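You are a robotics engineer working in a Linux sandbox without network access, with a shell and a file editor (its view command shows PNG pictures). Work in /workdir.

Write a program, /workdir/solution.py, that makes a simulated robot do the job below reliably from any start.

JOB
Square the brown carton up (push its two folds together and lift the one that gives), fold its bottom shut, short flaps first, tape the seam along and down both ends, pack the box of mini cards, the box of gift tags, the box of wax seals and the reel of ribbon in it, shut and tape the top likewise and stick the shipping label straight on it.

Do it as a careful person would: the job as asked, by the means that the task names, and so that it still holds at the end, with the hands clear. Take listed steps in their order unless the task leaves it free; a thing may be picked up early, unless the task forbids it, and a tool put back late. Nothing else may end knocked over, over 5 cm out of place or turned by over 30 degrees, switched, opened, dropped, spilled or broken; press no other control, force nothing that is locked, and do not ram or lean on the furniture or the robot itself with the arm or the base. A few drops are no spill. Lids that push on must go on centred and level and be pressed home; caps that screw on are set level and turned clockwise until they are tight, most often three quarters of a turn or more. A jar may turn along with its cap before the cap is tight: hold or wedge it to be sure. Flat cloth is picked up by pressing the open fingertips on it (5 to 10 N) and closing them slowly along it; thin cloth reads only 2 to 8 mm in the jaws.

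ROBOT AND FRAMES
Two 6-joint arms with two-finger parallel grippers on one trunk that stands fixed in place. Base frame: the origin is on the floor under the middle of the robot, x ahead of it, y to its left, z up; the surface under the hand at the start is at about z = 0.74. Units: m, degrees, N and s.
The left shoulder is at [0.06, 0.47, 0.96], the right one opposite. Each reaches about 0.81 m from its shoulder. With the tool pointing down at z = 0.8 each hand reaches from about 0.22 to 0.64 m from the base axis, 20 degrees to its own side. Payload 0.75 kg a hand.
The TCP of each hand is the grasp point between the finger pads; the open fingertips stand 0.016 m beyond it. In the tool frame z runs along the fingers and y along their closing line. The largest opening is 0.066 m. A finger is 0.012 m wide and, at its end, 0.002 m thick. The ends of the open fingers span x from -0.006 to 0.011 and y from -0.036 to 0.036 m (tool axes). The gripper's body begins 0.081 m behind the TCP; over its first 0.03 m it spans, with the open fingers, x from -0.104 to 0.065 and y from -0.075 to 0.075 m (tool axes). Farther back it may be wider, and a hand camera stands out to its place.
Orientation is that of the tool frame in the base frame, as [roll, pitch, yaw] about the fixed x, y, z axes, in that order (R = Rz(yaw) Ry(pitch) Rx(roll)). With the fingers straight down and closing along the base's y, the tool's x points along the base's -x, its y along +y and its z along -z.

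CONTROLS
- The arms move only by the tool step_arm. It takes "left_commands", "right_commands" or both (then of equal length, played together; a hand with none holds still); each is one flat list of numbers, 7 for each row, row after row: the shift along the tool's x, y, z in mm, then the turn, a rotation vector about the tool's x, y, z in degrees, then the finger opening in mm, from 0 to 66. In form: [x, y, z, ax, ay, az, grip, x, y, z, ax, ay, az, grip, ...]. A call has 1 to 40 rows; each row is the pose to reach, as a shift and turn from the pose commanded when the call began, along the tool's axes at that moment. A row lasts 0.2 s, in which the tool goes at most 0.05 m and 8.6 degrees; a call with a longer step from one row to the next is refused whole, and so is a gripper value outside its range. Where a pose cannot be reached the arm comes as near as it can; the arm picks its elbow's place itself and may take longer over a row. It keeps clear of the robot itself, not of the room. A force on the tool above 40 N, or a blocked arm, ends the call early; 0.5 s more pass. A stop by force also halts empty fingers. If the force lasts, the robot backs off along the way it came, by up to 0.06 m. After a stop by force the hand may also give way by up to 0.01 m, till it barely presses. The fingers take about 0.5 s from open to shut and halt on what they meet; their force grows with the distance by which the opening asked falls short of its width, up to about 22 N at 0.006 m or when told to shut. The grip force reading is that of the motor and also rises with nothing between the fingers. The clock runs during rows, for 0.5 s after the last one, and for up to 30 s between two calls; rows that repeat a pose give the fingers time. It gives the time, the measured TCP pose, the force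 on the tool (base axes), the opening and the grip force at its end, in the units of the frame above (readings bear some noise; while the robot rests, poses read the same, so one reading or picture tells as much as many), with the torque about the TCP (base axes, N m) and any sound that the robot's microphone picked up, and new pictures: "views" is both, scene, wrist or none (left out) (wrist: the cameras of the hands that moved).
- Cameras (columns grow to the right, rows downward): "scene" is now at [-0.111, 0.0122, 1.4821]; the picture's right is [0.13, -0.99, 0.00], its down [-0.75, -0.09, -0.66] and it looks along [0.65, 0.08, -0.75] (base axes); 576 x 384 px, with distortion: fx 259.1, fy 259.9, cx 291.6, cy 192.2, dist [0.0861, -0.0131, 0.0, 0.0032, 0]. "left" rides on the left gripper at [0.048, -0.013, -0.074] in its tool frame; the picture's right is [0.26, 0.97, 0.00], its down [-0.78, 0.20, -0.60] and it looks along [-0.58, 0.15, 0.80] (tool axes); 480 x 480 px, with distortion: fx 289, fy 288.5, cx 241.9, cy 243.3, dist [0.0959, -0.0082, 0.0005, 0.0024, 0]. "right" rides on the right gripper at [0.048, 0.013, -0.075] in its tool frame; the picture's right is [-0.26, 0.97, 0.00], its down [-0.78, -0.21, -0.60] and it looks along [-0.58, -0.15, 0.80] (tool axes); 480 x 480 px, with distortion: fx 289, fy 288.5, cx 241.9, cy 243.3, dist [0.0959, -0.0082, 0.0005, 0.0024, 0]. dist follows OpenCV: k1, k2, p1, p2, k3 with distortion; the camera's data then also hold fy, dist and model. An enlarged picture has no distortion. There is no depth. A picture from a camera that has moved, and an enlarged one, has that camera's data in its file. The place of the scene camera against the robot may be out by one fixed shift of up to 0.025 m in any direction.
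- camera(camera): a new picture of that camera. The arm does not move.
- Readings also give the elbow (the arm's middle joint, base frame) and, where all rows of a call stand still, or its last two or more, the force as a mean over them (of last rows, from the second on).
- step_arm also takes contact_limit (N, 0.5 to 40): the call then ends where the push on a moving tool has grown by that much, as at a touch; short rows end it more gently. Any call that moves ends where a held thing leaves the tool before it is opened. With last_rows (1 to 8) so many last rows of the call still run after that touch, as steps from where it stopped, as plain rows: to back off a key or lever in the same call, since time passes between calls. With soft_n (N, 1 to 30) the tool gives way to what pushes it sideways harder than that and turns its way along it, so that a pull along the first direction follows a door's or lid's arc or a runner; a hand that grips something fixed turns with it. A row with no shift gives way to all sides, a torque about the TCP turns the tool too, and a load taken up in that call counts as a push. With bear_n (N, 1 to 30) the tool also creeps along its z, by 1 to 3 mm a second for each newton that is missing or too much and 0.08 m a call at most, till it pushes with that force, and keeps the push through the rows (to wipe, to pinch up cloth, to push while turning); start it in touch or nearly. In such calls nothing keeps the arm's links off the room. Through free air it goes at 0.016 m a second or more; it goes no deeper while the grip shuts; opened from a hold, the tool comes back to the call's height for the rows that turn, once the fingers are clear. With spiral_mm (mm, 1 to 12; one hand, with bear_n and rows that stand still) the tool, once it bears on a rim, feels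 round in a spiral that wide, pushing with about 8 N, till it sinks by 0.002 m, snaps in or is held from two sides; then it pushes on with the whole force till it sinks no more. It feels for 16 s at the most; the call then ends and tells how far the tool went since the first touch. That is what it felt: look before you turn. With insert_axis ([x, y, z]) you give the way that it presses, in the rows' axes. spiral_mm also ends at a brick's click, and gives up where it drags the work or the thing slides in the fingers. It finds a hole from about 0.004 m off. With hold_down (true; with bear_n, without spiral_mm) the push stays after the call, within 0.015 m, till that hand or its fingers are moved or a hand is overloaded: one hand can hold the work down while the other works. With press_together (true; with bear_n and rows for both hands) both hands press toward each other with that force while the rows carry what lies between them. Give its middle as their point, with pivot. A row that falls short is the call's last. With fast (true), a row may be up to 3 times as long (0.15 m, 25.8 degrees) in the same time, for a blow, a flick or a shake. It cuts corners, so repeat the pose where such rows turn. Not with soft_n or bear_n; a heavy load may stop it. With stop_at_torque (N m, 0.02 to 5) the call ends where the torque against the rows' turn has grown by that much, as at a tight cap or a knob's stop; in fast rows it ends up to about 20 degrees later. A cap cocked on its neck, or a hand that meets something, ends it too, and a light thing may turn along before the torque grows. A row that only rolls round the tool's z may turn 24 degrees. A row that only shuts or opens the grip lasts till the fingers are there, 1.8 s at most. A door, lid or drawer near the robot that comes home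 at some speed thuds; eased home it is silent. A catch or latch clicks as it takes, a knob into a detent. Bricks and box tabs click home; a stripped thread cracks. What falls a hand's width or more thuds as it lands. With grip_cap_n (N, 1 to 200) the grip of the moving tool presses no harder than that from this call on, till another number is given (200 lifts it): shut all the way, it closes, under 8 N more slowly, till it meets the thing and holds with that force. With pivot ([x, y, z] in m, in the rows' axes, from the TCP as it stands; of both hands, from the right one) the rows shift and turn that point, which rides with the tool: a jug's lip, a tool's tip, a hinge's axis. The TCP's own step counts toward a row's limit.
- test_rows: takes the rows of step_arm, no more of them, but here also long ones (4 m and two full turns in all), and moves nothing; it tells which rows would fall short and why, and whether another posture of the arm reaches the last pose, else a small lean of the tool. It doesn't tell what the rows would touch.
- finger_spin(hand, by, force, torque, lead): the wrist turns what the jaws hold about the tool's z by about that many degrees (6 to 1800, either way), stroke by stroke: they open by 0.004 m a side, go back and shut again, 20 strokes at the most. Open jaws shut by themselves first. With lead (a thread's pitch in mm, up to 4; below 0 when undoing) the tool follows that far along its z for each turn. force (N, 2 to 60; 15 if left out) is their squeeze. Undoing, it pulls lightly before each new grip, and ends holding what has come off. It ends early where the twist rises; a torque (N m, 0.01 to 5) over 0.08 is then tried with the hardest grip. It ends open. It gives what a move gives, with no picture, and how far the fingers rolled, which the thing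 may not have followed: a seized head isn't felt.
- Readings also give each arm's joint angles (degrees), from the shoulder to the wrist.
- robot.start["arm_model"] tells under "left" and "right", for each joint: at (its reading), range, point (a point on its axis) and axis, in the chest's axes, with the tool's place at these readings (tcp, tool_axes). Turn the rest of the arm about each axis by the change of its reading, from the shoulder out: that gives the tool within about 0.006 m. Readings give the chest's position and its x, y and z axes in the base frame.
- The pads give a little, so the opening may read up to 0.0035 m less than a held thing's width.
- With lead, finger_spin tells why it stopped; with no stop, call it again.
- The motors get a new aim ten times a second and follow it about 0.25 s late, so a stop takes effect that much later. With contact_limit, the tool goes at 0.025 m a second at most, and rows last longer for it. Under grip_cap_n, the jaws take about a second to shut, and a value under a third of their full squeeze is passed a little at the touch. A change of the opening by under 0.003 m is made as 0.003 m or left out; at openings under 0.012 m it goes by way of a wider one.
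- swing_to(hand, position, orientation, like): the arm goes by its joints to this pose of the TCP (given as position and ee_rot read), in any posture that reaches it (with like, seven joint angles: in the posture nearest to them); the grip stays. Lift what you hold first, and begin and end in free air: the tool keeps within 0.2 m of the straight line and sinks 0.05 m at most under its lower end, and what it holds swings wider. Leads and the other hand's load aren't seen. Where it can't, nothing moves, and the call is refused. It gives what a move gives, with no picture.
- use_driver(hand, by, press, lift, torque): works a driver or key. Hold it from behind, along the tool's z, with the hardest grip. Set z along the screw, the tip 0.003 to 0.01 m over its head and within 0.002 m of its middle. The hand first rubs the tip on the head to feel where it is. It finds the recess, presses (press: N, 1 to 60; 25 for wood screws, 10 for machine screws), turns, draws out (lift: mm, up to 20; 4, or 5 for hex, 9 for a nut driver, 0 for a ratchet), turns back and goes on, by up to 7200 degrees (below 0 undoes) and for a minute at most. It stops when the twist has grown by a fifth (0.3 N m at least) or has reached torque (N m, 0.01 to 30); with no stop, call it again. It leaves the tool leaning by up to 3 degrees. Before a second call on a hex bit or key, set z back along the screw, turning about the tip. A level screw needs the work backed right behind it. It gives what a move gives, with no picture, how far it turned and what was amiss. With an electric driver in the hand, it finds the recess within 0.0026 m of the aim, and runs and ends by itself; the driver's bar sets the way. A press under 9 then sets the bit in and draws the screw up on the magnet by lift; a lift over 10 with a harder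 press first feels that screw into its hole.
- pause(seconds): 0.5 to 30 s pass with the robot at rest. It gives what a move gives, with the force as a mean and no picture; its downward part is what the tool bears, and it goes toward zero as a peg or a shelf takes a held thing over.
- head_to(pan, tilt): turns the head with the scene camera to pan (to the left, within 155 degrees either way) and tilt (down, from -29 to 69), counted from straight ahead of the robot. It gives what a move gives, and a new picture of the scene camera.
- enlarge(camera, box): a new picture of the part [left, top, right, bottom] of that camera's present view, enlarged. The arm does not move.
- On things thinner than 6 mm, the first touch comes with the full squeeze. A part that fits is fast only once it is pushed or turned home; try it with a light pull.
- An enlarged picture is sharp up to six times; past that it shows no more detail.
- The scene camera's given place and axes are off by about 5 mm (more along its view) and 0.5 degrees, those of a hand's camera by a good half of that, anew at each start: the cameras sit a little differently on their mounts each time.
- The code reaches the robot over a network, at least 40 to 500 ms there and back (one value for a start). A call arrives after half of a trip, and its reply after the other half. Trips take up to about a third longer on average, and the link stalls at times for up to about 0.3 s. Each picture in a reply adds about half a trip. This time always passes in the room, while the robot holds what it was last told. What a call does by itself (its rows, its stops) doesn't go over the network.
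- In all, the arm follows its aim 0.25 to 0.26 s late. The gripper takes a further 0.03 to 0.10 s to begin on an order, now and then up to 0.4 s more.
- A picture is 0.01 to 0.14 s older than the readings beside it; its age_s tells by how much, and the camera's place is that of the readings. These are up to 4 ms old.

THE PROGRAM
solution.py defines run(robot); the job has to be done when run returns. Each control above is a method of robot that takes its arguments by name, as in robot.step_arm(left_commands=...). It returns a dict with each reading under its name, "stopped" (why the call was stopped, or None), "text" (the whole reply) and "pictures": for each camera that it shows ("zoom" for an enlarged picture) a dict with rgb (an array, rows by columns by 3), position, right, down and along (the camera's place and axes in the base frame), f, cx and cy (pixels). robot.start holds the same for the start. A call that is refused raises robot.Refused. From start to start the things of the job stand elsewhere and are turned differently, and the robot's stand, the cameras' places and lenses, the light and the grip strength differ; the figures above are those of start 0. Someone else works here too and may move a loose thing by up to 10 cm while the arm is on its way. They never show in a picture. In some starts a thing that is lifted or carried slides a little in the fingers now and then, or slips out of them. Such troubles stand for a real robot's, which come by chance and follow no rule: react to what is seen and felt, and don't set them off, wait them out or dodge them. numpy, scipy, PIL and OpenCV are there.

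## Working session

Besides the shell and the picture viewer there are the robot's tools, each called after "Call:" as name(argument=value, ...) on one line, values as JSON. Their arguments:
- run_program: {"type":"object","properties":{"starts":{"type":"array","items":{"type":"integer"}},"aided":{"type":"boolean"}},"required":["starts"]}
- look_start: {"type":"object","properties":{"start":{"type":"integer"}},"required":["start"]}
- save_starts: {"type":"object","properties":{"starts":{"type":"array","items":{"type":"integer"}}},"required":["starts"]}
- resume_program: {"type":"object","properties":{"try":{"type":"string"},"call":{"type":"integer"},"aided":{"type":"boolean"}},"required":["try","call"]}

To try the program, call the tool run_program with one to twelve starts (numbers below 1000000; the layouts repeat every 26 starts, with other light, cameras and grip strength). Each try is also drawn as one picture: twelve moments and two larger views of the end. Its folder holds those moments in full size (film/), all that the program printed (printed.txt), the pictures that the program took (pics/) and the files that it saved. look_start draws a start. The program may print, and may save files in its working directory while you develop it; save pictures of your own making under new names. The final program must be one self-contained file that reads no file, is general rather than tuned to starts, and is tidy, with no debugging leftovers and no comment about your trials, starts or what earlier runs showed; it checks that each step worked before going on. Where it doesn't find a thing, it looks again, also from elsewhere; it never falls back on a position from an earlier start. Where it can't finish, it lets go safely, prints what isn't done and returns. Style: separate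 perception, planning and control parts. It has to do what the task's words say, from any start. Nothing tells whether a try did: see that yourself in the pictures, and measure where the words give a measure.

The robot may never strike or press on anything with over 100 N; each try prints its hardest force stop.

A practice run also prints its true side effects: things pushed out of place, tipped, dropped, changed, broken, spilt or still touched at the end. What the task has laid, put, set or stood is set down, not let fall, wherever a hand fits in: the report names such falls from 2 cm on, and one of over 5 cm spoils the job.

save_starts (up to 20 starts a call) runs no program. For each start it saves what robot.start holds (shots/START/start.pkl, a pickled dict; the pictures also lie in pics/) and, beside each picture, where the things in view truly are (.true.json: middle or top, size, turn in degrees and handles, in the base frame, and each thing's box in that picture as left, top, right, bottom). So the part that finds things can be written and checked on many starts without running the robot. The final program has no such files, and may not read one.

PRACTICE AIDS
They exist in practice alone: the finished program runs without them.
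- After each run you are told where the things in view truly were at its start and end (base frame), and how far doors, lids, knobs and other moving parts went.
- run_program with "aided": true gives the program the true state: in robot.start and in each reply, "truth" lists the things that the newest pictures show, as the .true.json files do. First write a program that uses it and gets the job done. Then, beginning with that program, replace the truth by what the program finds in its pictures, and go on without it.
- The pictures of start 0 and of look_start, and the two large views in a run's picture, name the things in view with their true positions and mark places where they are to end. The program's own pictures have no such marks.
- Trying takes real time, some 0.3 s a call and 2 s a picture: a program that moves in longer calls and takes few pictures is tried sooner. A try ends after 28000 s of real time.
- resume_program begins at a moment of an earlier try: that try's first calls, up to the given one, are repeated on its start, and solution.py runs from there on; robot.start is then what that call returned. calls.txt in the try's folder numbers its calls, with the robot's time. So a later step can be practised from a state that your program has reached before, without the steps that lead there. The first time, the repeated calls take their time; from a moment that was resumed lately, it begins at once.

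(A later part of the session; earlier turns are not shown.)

```bash
cd /workdir && ls -la dev exp && cat dev/mk.sh dev/lg.sh
```

```text
dev:
total 104
drwxr-xr-x  2 agent agent 4096 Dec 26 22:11 .
drwxr-xr-x 10 agent agent 4096 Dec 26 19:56 ..
-rw-r--r--  1 agent agent 5441 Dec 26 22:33 base.py
-rw-r--r--  1 agent agent 3854 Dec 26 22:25 camera.py
-rw-r--r--  1 agent agent 6133 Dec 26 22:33 dbg.py
-rw-r--r--  1 agent agent 3528 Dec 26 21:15 dry.py
-rw-r--r--  1 agent agent 1175 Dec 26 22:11 eyes.py
-rw-r--r--  1 agent agent 9117 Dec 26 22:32 find.py
-rw-r--r--  1 agent agent 4027 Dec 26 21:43 geo.py
-rw-r--r--  1 agent agent 8131 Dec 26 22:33 job.py
-rwxr-xr-x  1 agent agent  205 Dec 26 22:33 lg.sh
-rwxr-xr-x  1 agent agent  293 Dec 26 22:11 mk.sh
-rwxr-xr-x  1 agent agent 1323 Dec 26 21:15 mm.py
-rw-r--r--  1 agent agent  689 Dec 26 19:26 montage.py
-rw-r--r--  1 agent agent 6037 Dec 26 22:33 motion.py
-rw-r--r--  1 agent agent 4527 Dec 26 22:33 plan.py
-rw-r--r--  1 agent agent 6481 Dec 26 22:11 shapes.py
-rw-r--r--  1 agent agent 3058 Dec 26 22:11 tools.py

exp:
total 148
drwxr-xr-x  2 agent agent 4096 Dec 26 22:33 .
drwxr-xr-x 10 agent agent 4096 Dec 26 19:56 ..
-rw-r--r--  1 agent agent  328 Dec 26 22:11 a1.py
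-rw-r--r--  1 agent agent 1074 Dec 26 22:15 a2.py
-rw-r--r--  1 agent agent 1468 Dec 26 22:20 a3.py
-rw-r--r--  1 agent agent  159 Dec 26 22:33 a4.py
-rw-r--r--  1 agent agent 1387 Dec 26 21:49 c1.py
-rw-r--r--  1 agent agent 1354 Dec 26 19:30 e1.py
-rw-r--r--  1 agent agent 1389 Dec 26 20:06 e10.py
-rw-r--r--  1 agent agent 1527 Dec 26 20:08 e11.py
-rw-r--r--  1 agent agent  902 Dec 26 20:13 e12.py
-rw-r--r--  1 agent agent  183 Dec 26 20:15 e13.py
-rw-r--r--  1 agent agent 1362 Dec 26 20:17 e14.py
-rw-r--r--  1 agent agent  880 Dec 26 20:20 e15.py
-rw-r--r--  1 agent agent  813 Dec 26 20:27 e16.py
-rw-r--r--  1 agent agent 1050 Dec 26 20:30 e17.py
-rw-r--r--  1 agent agent  820 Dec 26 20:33 e18.py
-rw-r--r--  1 agent agent 1007 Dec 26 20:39 e19.py
-rw-r--r--  1 agent agent 1262 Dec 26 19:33 e2.py
-rw-r--r--  1 agent agent 1216 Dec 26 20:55 e20.py
-rw-r--r--  1 agent agent 1085 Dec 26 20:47 e21.py
-rw-r--r--  1 agent agent  859 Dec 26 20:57 e22.py
-rw-r--r--  1 agent agent 1432 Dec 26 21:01 e23.py
-rw-r--r--  1 agent agent 1473 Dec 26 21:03 e24.py
-rw-r--r--  1 agent agent 1661 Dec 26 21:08 e25.py
-rw-r--r--  1 agent agent  658 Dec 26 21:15 e26.py
-rw-r--r--  1 agent agent 1152 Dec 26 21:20 e27.py
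-rw-r--r--  1 agent agent 2380 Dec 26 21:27 e28.py
-rw-r--r--  1 agent agent 1643 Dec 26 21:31 e29.py
-rw-r--r--  1 agent agent 1023 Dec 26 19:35 e3.py
-rw-r--r--  1 agent agent 1577 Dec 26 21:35 e30.py
-rw-r--r--  1 agent agent 1143 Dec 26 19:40 e4.py
-rw-r--r--  1 agent agent 1324 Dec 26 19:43 e5.py
-rw-r--r--  1 agent agent 1287 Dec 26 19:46 e6.py
-rw-r--r--  1 agent agent 1184 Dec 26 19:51 e7.py
-rw-r--r--  1 agent agent 1598 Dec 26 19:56 e8.py
-rw-r--r--  1 agent agent  860 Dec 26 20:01 e9.py
#!/bin/bash
# usage: mk.sh experiment.py
cd /workdir; cat dev/base.py dev/camera.py dev/shapes.py dev/find.py dev/plan.py dev/motion.py dev/eyes.py dev/job.py dev/dbg.py "$@" > solution.py; python3 -m py_compile solution.py; python3 -m pyflakes solution.py 2>/dev/null | grep undefined
exit 0
#!/bin/bash
n=$(ls /workdir/runs | tail -1 | cut -c1-3); [ -n "$1" ] && n=$(printf %03d $1)
for d in /workdir/runs/${n}_start${2:-*}; do echo "== $d"; grep -v '^calibration' $d/log.txt | cut -c1-260; done
```

```bash
cd /workdir/dev && cat base.py camera.py shapes.py
```

```text
import itertools

import numpy as np
import cv2
from scipy.ndimage import map_coordinates
from scipy.optimize import least_squares
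from scipy.spatial.transform import Rotation

X, Y, Z = np.eye(3)
TABLE = 0.74


class Trouble(Exception):
    """A step has not worked."""


def vec(*a):
    return np.array(a, float)


def unit(v):
    v = np.asarray(v, float)
    return v / np.linalg.norm(v)


def rot(axis, degrees):
    return from_rotvec(unit(axis) * degrees)


def rotvec(R):
    return np.degrees(Rotation.from_matrix(R).as_rotvec())


def from_rotvec(v):
    return cv2.Rodrigues(np.radians(np.asarray(v, float)))[0]


def cos(degrees):
    return np.cos(np.radians(degrees))


def sin(degrees):
    return np.sin(np.radians(degrees))


def norm(v):
    return np.linalg.norm(v, axis=-1)


def ramp(x, low, high):
    return np.clip((x - low) / (high - low), 0, 1)


def wrap(a, period=360.0):
    return (a + period / 2) % period - period / 2


def heading(degrees):
    return vec(cos(degrees), sin(degrees), 0)


def bearing(v):
    return np.degrees(np.arctan2(v[1], v[0]))


def tool_axes(z, x=None, y=None):
    """Tool orientation with the fingers along z and x (or y) as near as can be to the given way."""
    z = unit(z)
    if x is not None:
        y = unit(np.cross(z, x))
    else:
        y = unit(y - z * (np.asarray(y) @ z))
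    return np.column_stack([np.cross(y, z), y, z])


class Pose:
    def __init__(self, p, R=None):
        self.p = np.array(p, float)
        self.R = np.eye(3) if R is None else np.array(R, float)

    def __matmul__(self, other):
        if isinstance(other, Pose):
            return Pose(self.p + self.R @ other.p, self.R @ other.R)
        return self.p + np.asarray(other, float) @ self.R.T

    def inv(self):
        return Pose(-self.R.T @ self.p, self.R.T)

    def shifted(self, d):
        return Pose(self.p + d, self.R)

    def turned(self, axis, degrees, about=None):
        R = rot(axis, degrees)
        about = self.p if about is None else about
        return Pose(about + R @ (self.p - about), R @ self.R)

    def toward(self, other, s):
        return Pose(self.p + s * (other.p - self.p), self.R @ from_rotvec(s * rotvec(self.R.T @ other.R)))

    def __repr__(self):
        return 'P(%s z%s x%s)' % (np.round(self.p, 4), np.round(self.R[:, 2], 3), np.round(self.R[:, 0], 3))


def nudge(x):
    """The pose of a small shift (m) and turn (degrees), given as six numbers."""
    return Pose(x[:3], from_rotvec(x[3:]))


def level(x, y, z, yaw):
    return Pose(vec(x, y, z), rot(Z, yaw))


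def yaw_of(pose):
    return bearing(pose.R[:, 0])


SIDES = ('left', 'right')
SHOULDER = {'left': vec(0.06, 0.47, 0.9601), 'right': vec(0.06, -0.47, 0.9601)}
SIGN = {'left': -1.0, 'right': 1.0}
UPPER, UPPER_BEND, FORE, HAND, STRETCH = 0.3059, 11.3, 0.30, 0.1997, 0.598
LIMITS = np.array([[-175, 175], [-104, 70], [2, 178], [-175, 175], [-105, 126], [-175, 175]], float)
TIP = vec(0.0025, 0, 0.016)


def chain(side, q):
    """The elbow, the wrist and the tool's pose for joint angles q (the six that move)."""
    s = SIGN[side]
    R1 = rot(Z, s * q[0])
    elbow = SHOULDER[side] + R1 @ rot(Y, q[1] + UPPER_BEND) @ (UPPER * Z)
    R3 = R1 @ rot(Y, q[1] + q[2])
    wrist = elbow + R3 @ (FORE * Z)
    R6 = R3 @ rot(Z, s * q[3]) @ rot(Y, q[4]) @ rot(Z, s * q[5])
    return elbow, wrist, Pose(wrist + HAND * R6[:, 2], R6)


def reach_of(side, pose):
    """From the shoulder to the wrist."""
    return pose.p - HAND * pose.R[:, 2] - SHOULDER[side]


def solve(side, pose, like=None):
    """Joint angles for a tool pose, with the wrist bent the way that is nearest to like."""
    s, w = SIGN[side], reach_of(side, pose)
    d = np.clip(norm(w), 0.05, STRETCH)
    lean = np.degrees(np.arctan2(np.hypot(w[0], w[1]), w[2]) - np.arccos((UPPER ** 2 + d * d - FORE ** 2) / (2 * UPPER * d)))
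    bend = 180 - np.degrees(np.arccos((UPPER ** 2 + FORE ** 2 - d * d) / (2 * UPPER * FORE)))
    q0, q1, q2 = s * bearing(w), lean - UPPER_BEND, bend + UPPER_BEND
    M = (rot(Z, s * q0) @ rot(Y, q1 + q2)).T @ pose.R
    q3, q5 = s * bearing(M[:2, 2]), s * bearing(vec(-M[2, 0], M[2, 1]))
    q4 = np.degrees(np.arccos(np.clip(M[2, 2], -1, 1)))
    if like is not None and abs(wrap(q3 - like[3])) > 90:
        q3, q4, q5 = wrap(q3 + 180), -q4, wrap(q5 + 180)
    return vec(q0, q1, q2, q3, q4, q5)


def posture(side, poses):
    """The better of the wrist's two ways through these poses: its slack and the first joint angles.

    Slack is degrees to the nearest joint limit, or as many half millimetres to full stretch."""
    ways = []
    for q in (np.zeros(6), vec(0, 0, 0, 180, 0, 0)):
        path = []
        for pose in poses:
            q = solve(side, pose, q)
            path.append(path[-1] + wrap(q - path[-1]) if path else q)
        ways.append((np.minimum(path - LIMITS[:, 0], LIMITS[:, 1] - path).min(0), path[0]))
    margins, q = max(ways, key=lambda way: min(way[0][3:].min(), 40) - 0.01 * abs(way[1][3]))
    return min(margins.min(), min(2000 * (STRETCH - norm(reach_of(side, pose))) for pose in poses)), q


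def slack(side, *poses):
    return posture(side, poses)[0]


def pointing(pitch, azimuth, roll=0.0):
    """Tool orientation with the fingers dipped by pitch toward azimuth; at no roll the hand's camera is underneath."""
    return rot(Z, azimuth) @ rot(Y, 90 + pitch) @ rot(Z, roll)


def tip_at(point, R):
    return Pose(point - R @ TIP, R)


class View:
    """A picture with its camera; light, warm and tint are its colours, counted from the table's white."""

    def __init__(self, picture, white=None):
        self.rgb = np.asarray(picture['rgb'])
        axes = np.column_stack([picture['right'], picture['down'], picture['along']])
        self.pose = Pose(picture['position'], Rotation.from_matrix(axes).as_matrix())
        self.K = np.array([[picture['f'], 0, picture['cx']], [0, picture.get('fy', picture['f']), picture['cy']], [0, 0, 1]])
        self.dist = np.array(picture.get('dist', np.zeros(5)), float)
        r, g, b = cv2.split(np.log(cv2.GaussianBlur(self.rgb.astype(np.float32), (0, 0), 0.7) + 3))
        self.colours = np.dstack([(r + g + b) / 3, r - b, g - (r + b) / 2])
        self.white = self.table_white() if white is None else white
        self.colours -= self.white
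        self.light, self.warm, self.tint = cv2.split(self.colours)

    def table_white(self):
        grid = np.stack(np.meshgrid(np.linspace(0.28, 0.7, 40), np.linspace(-0.45, 0.45, 60), [TABLE]), -1)
        seen = self.sample(self.colours, self.project(grid.reshape(-1, 3)))
        seen = seen[np.isfinite(seen[:, 0])]
        return np.median(seen[seen[:, 0] >= np.percentile(seen[:, 0], 60)], 0) if len(seen) > 20 else np.float32([5.3, 0, 0])

    @staticmethod
    def sample(image, pixels):
        px = np.asarray(pixels, np.float32)
        where = (px[..., 1].ravel(), px[..., 0].ravel())
        planes = [map_coordinates(p, where, order=1, cval=np.nan) for p in np.moveaxis(np.atleast_3d(image), 2, 0)]
        return np.stack(planes, -1).reshape(px.shape[:-1] + image.shape[2:])

    def project(self, points):
        P = self.pose.inv() @ np.asarray(points, float)
        depth = np.maximum(P[..., 2], 1e-4)
        x, y = P[..., 0] / depth, P[..., 1] / depth
        k1, k2, p1, p2, k3 = self.dist
        r2 = np.minimum(x * x + y * y, 4.0)
        gain = 1 + r2 * (k1 + r2 * (k2 + r2 * k3))
        u = x * gain + 2 * p1 * x * y + p2 * (r2 + 2 * x * x)
        v = y * gain + p1 * (r2 + 2 * y * y) + 2 * p2 * x * y
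        return np.stack([self.K[0, 0] * u + self.K[0, 2], self.K[1, 1] * v + self.K[1, 2]], -1)

    def rays(self, pixels):
        px = np.asarray(pixels, float)
        xy = cv2.undistortPoints(px.reshape(-1, 1, 2), self.K, self.dist).reshape(-1, 2)
        d = np.column_stack([xy, np.ones(len(xy))]) @ self.pose.R.T
        return (d / np.linalg.norm(d, axis=1, keepdims=True)).reshape(px.shape[:-1] + (3,))

    def on_plane(self, pixels, point, normal=Z):
        d = self.rays(pixels)
        return self.pose.p + d * (((point - self.pose.p) @ normal) / (d @ normal))[..., None]

    def at_height(self, pixels, z):
        return self.on_plane(pixels, z * Z)

    def scale(self, points):
        """Pixels to the metre at these points."""
        return self.K[0, 0] / np.maximum((np.asarray(points) - self.pose.p) @ self.pose.R[:, 2], 0.02)


def card_like(colours):
    """How much each colour looks like brown card or the tape on it, from 0 to 1."""
    light, warm, tint = np.moveaxis(np.nan_to_num(colours), -1, 0)
    return ramp(warm, 0.12, 0.40) * ramp(np.abs(tint - 0.03), 0.16, 0.10) * ramp(light, -2.0, -1.6)


def table_like(colours):
    light, warm, tint = np.moveaxis(np.nan_to_num(colours, nan=-2), -1, 0)
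    return ramp(np.abs(warm), 0.25, 0.12) * ramp(np.abs(tint), 0.12, 0.06) * ramp(light, -0.7, -0.4)


def hue_like(colours, hue, strength):
    """How much each colour is of this hue (degrees; red-brown 0, green 90, blue 180) and at least about this strong."""
    light, warm, tint = np.moveaxis(np.nan_to_num(colours), -1, 0)
    off = np.abs(wrap(np.degrees(np.arctan2(1.155 * tint, warm)) - hue))
    return ramp(np.hypot(warm, 1.155 * tint), 0.5 * strength, 1.5 * strength) * ramp(off, 24, 14) * ramp(light, -2.2, -1.8)


LONG, SHORT, DEEP, FLAP, CARD = 0.2, 0.14, 0.1, 0.07, 0.003
WALLS = ('front', 'right', 'back', 'left')


class Carton:
    """The carton: x runs along the long walls, y to the front wall, z to the top. Flap angles count inward."""

    def __init__(self, pose, corner=90.0, bottom=(0, 0, 0, 0), top=(0, 0, 0, 0)):
        self.pose, self.corner, self.bottom, self.top = pose, corner, np.array(bottom, float), np.array(top, float)

    def faces(self):
        """The outer faces of the four walls, bottom flaps and top flaps, each as a corner and two edges."""
        across = heading(-self.corner)
        faces = np.zeros((3, 4, 3, 3))
        walls = ((X, -SHORT / 2 * across, LONG), (across, LONG / 2 * X, SHORT),
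                 (-X, SHORT / 2 * across, LONG), (-across, -LONG / 2 * X, SHORT))
        for i, (along, middle, length) in enumerate(walls):
            out = np.cross(Z, along)
            hinge, width, flap = (DEEP / 2, 0.198, 0.0705) if length == LONG else (DEEP / 2 - CARD, 0.134, 0.072)
            faces[0, i] = middle + CARD * out - (length / 2 + 0.002) * along - hinge * Z, (length + 0.004) * along, 2 * hinge * Z
            for k, (end, fold) in enumerate(((-Z, self.bottom[i]), (Z, self.top[i]))):
                c, s = np.cos(np.radians(fold)), np.sin(np.radians(fold))
                root = middle + CARD * (c * out + max(s, 0) * end) + hinge * end
                faces[k + 1, i] = root - width / 2 * along, width * along, flap * (c * end - s * out)
        faces = faces.reshape(12, 3, 3) @ self.pose.R.T
        faces[:, 0] += self.pose.p
        return faces


def cast(faces, origin, rays):
    """For each ray the nearest face that it meets (-1 for none) and its distance."""
    corner, u, v = faces.transpose(1, 0, 2)
    normal = np.cross(u, v)
    duals = np.linalg.inv(np.stack([u, v, normal], -1))
    far = ((corner - origin) * normal).sum(1) / (rays @ normal.T + 1e-15)
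    a, b = (((origin - corner) * d).sum(1) + far * (rays @ d.T) for d in (duals[:, 0], duals[:, 1]))
    far = np.where((far > 0) & (a >= 0) & (a <= 1) & (b >= 0) & (b <= 1), far, 9.0)
    nearest = far.min(1)
    return np.where(nearest < 9, far.argmin(1), -1), nearest


def rim(faces, count=12):
    """Points round the edges of the faces, with the edges' directions and their faces' numbers."""
    t = (np.arange(count) + 0.7) / (count + 0.4)
    a, b = np.concatenate([t, t, 0 * t, 0 * t + 1]), np.concatenate([0 * t, 0 * t + 1, t, t])
    points = faces[:, None, 0] + a[:, None] * faces[:, None, 1] + b[:, None] * faces[:, None, 2]
    return points.reshape(-1, 3), np.repeat(faces[:, 1:], 2 * count, 1).reshape(-1, 3), np.repeat(np.arange(len(faces)), 4 * count)


def match_edges(view, faces, reach):
    """Looks across each visible edge of the card for the edge in the picture, up to reach (m) away."""
    points, ways, owner = rim(faces)
    px, scale = view.project(points), view.scale(points)
    tangent = view.project(points + 0.01 * ways) - px
    tangent /= np.linalg.norm(tangent, axis=1, keepdims=True) + 1e-9
    normal = tangent[:, ::-1] * [1, -1]
    distance = np.linalg.norm(points - view.pose.p, axis=1)
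    sides = [cast(faces, view.pose.p, view.rays(px + s * 0.003 * scale[:, None] * normal)) for s in (-1, 1)]
    (face_a, _), (face_b, _) = sides
    open_view = cast(faces, view.pose.p, (points - view.pose.p) / distance[:, None])[1] > distance - 0.004
    planes = np.cross(faces[:, 1], faces[:, 2])
    planes /= np.linalg.norm(planes, axis=1, keepdims=True)
    outline = (face_a < 0) != (face_b < 0)
    bend = (face_a >= 0) & (face_b >= 0) & ((np.abs((planes[face_a] * planes[face_b]).sum(1)) < 0.85)
                                            | (np.abs(sides[0][1] - sides[1][1]) > 0.03) & (face_a != face_b))
    inside = (px > 3).all(1) & (px < np.array(view.light.shape[::-1]) - 4).all(1)
    use = np.flatnonzero(open_view & inside & (outline | bend) & ((face_a == owner) | (face_b == owner)))
    normal = np.where((face_a < 0)[:, None], -normal, normal)[use]
    step = np.maximum(0.5, reach * scale[use] / 14)
    offsets = np.arange(-17, 18) * step[:, None]
    grid = px[use, None, None] + offsets[..., None, None] * normal[:, None, None] \
        + np.arange(-2, 3)[:, None] * (0.0012 * scale[use, None] * tangent[use])[:, None, None]
    strip = view.sample(view.colours, grid).mean(2)
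    card, light = card_like(strip), np.nan_to_num(strip[..., 0], nan=-3)
    before, after = (lambda a: (a[:, :-6] + a[:, 1:-5] + a[:, 2:-4]) / 3), (lambda a: (a[:, 4:-2] + a[:, 5:-1] + a[:, 6:]) / 3)
    outer = (before(card) - after(card)) * ramp(light[:, 6:], -1.1, -0.8)
    inner = np.tanh(np.abs(before(light) - after(light)) / 0.25) * np.minimum(before(card), after(card))
    score = np.where(outline[use, None], outer, inner) * (1 - 0.3 * np.linspace(-1, 1, 29) ** 2)
    near = np.abs(np.arange(29) - score.argmax(1)[:, None]) <= 3
    peak = near * np.maximum(score - 0.6 * score.max(1, keepdims=True), 0) + 1e-9 * near
    found = (peak * offsets[:, 3:-3]).sum(1) / peak.sum(1)
    weight = ramp(score.max(1), 0.12, 0.5) * np.where(outline[use], 1.0, 0.6)
    return use, normal, px[use] + found[:, None] * normal, weight, scale[use]


def fit_faces(views, build, start, spread, reaches=(0.02, 0.012, 0.007, 0.004)):
    """Varies the numbers of build until its faces lie on the card's edges. Returns them and the share of edge that fits."""
    start, spread = np.array(start, float), np.array(spread, float)
    x = start.copy()
    for reach in reaches:
        matches = [match_edges(view, build(x), reach) for view in views]

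        def misses(x):
            points = rim(build(x))[0]
            return np.concatenate([((view.project(points[use]) - px) * normal).sum(1) / scale
                                   for view, (use, normal, px, _, scale) in zip(views, matches)])

        weight = np.concatenate([m[3] for m in matches])
        slopes = np.column_stack([(misses(x + 0.01 * s) - misses(x - 0.01 * s)) / 0.02 for s in np.diag(spread)])
        miss, move = misses(x), np.zeros(len(x))
        for width in np.geomspace(reach, reach / 5, 6):
            w = weight / (1 + ((miss + slopes @ move) / width) ** 2) ** 2 / 0.004 ** 2
            move = np.linalg.solve(slopes.T @ (w[:, None] * slopes) + np.eye(len(x)), (start - x) / spread - slopes.T @ (w * miss))
        x = x + move * spread
    fits = (weight > 0.2) & (np.abs(misses(x)) < 0.0025)
    return x, fits.sum() / max(len(fits), 1)
```

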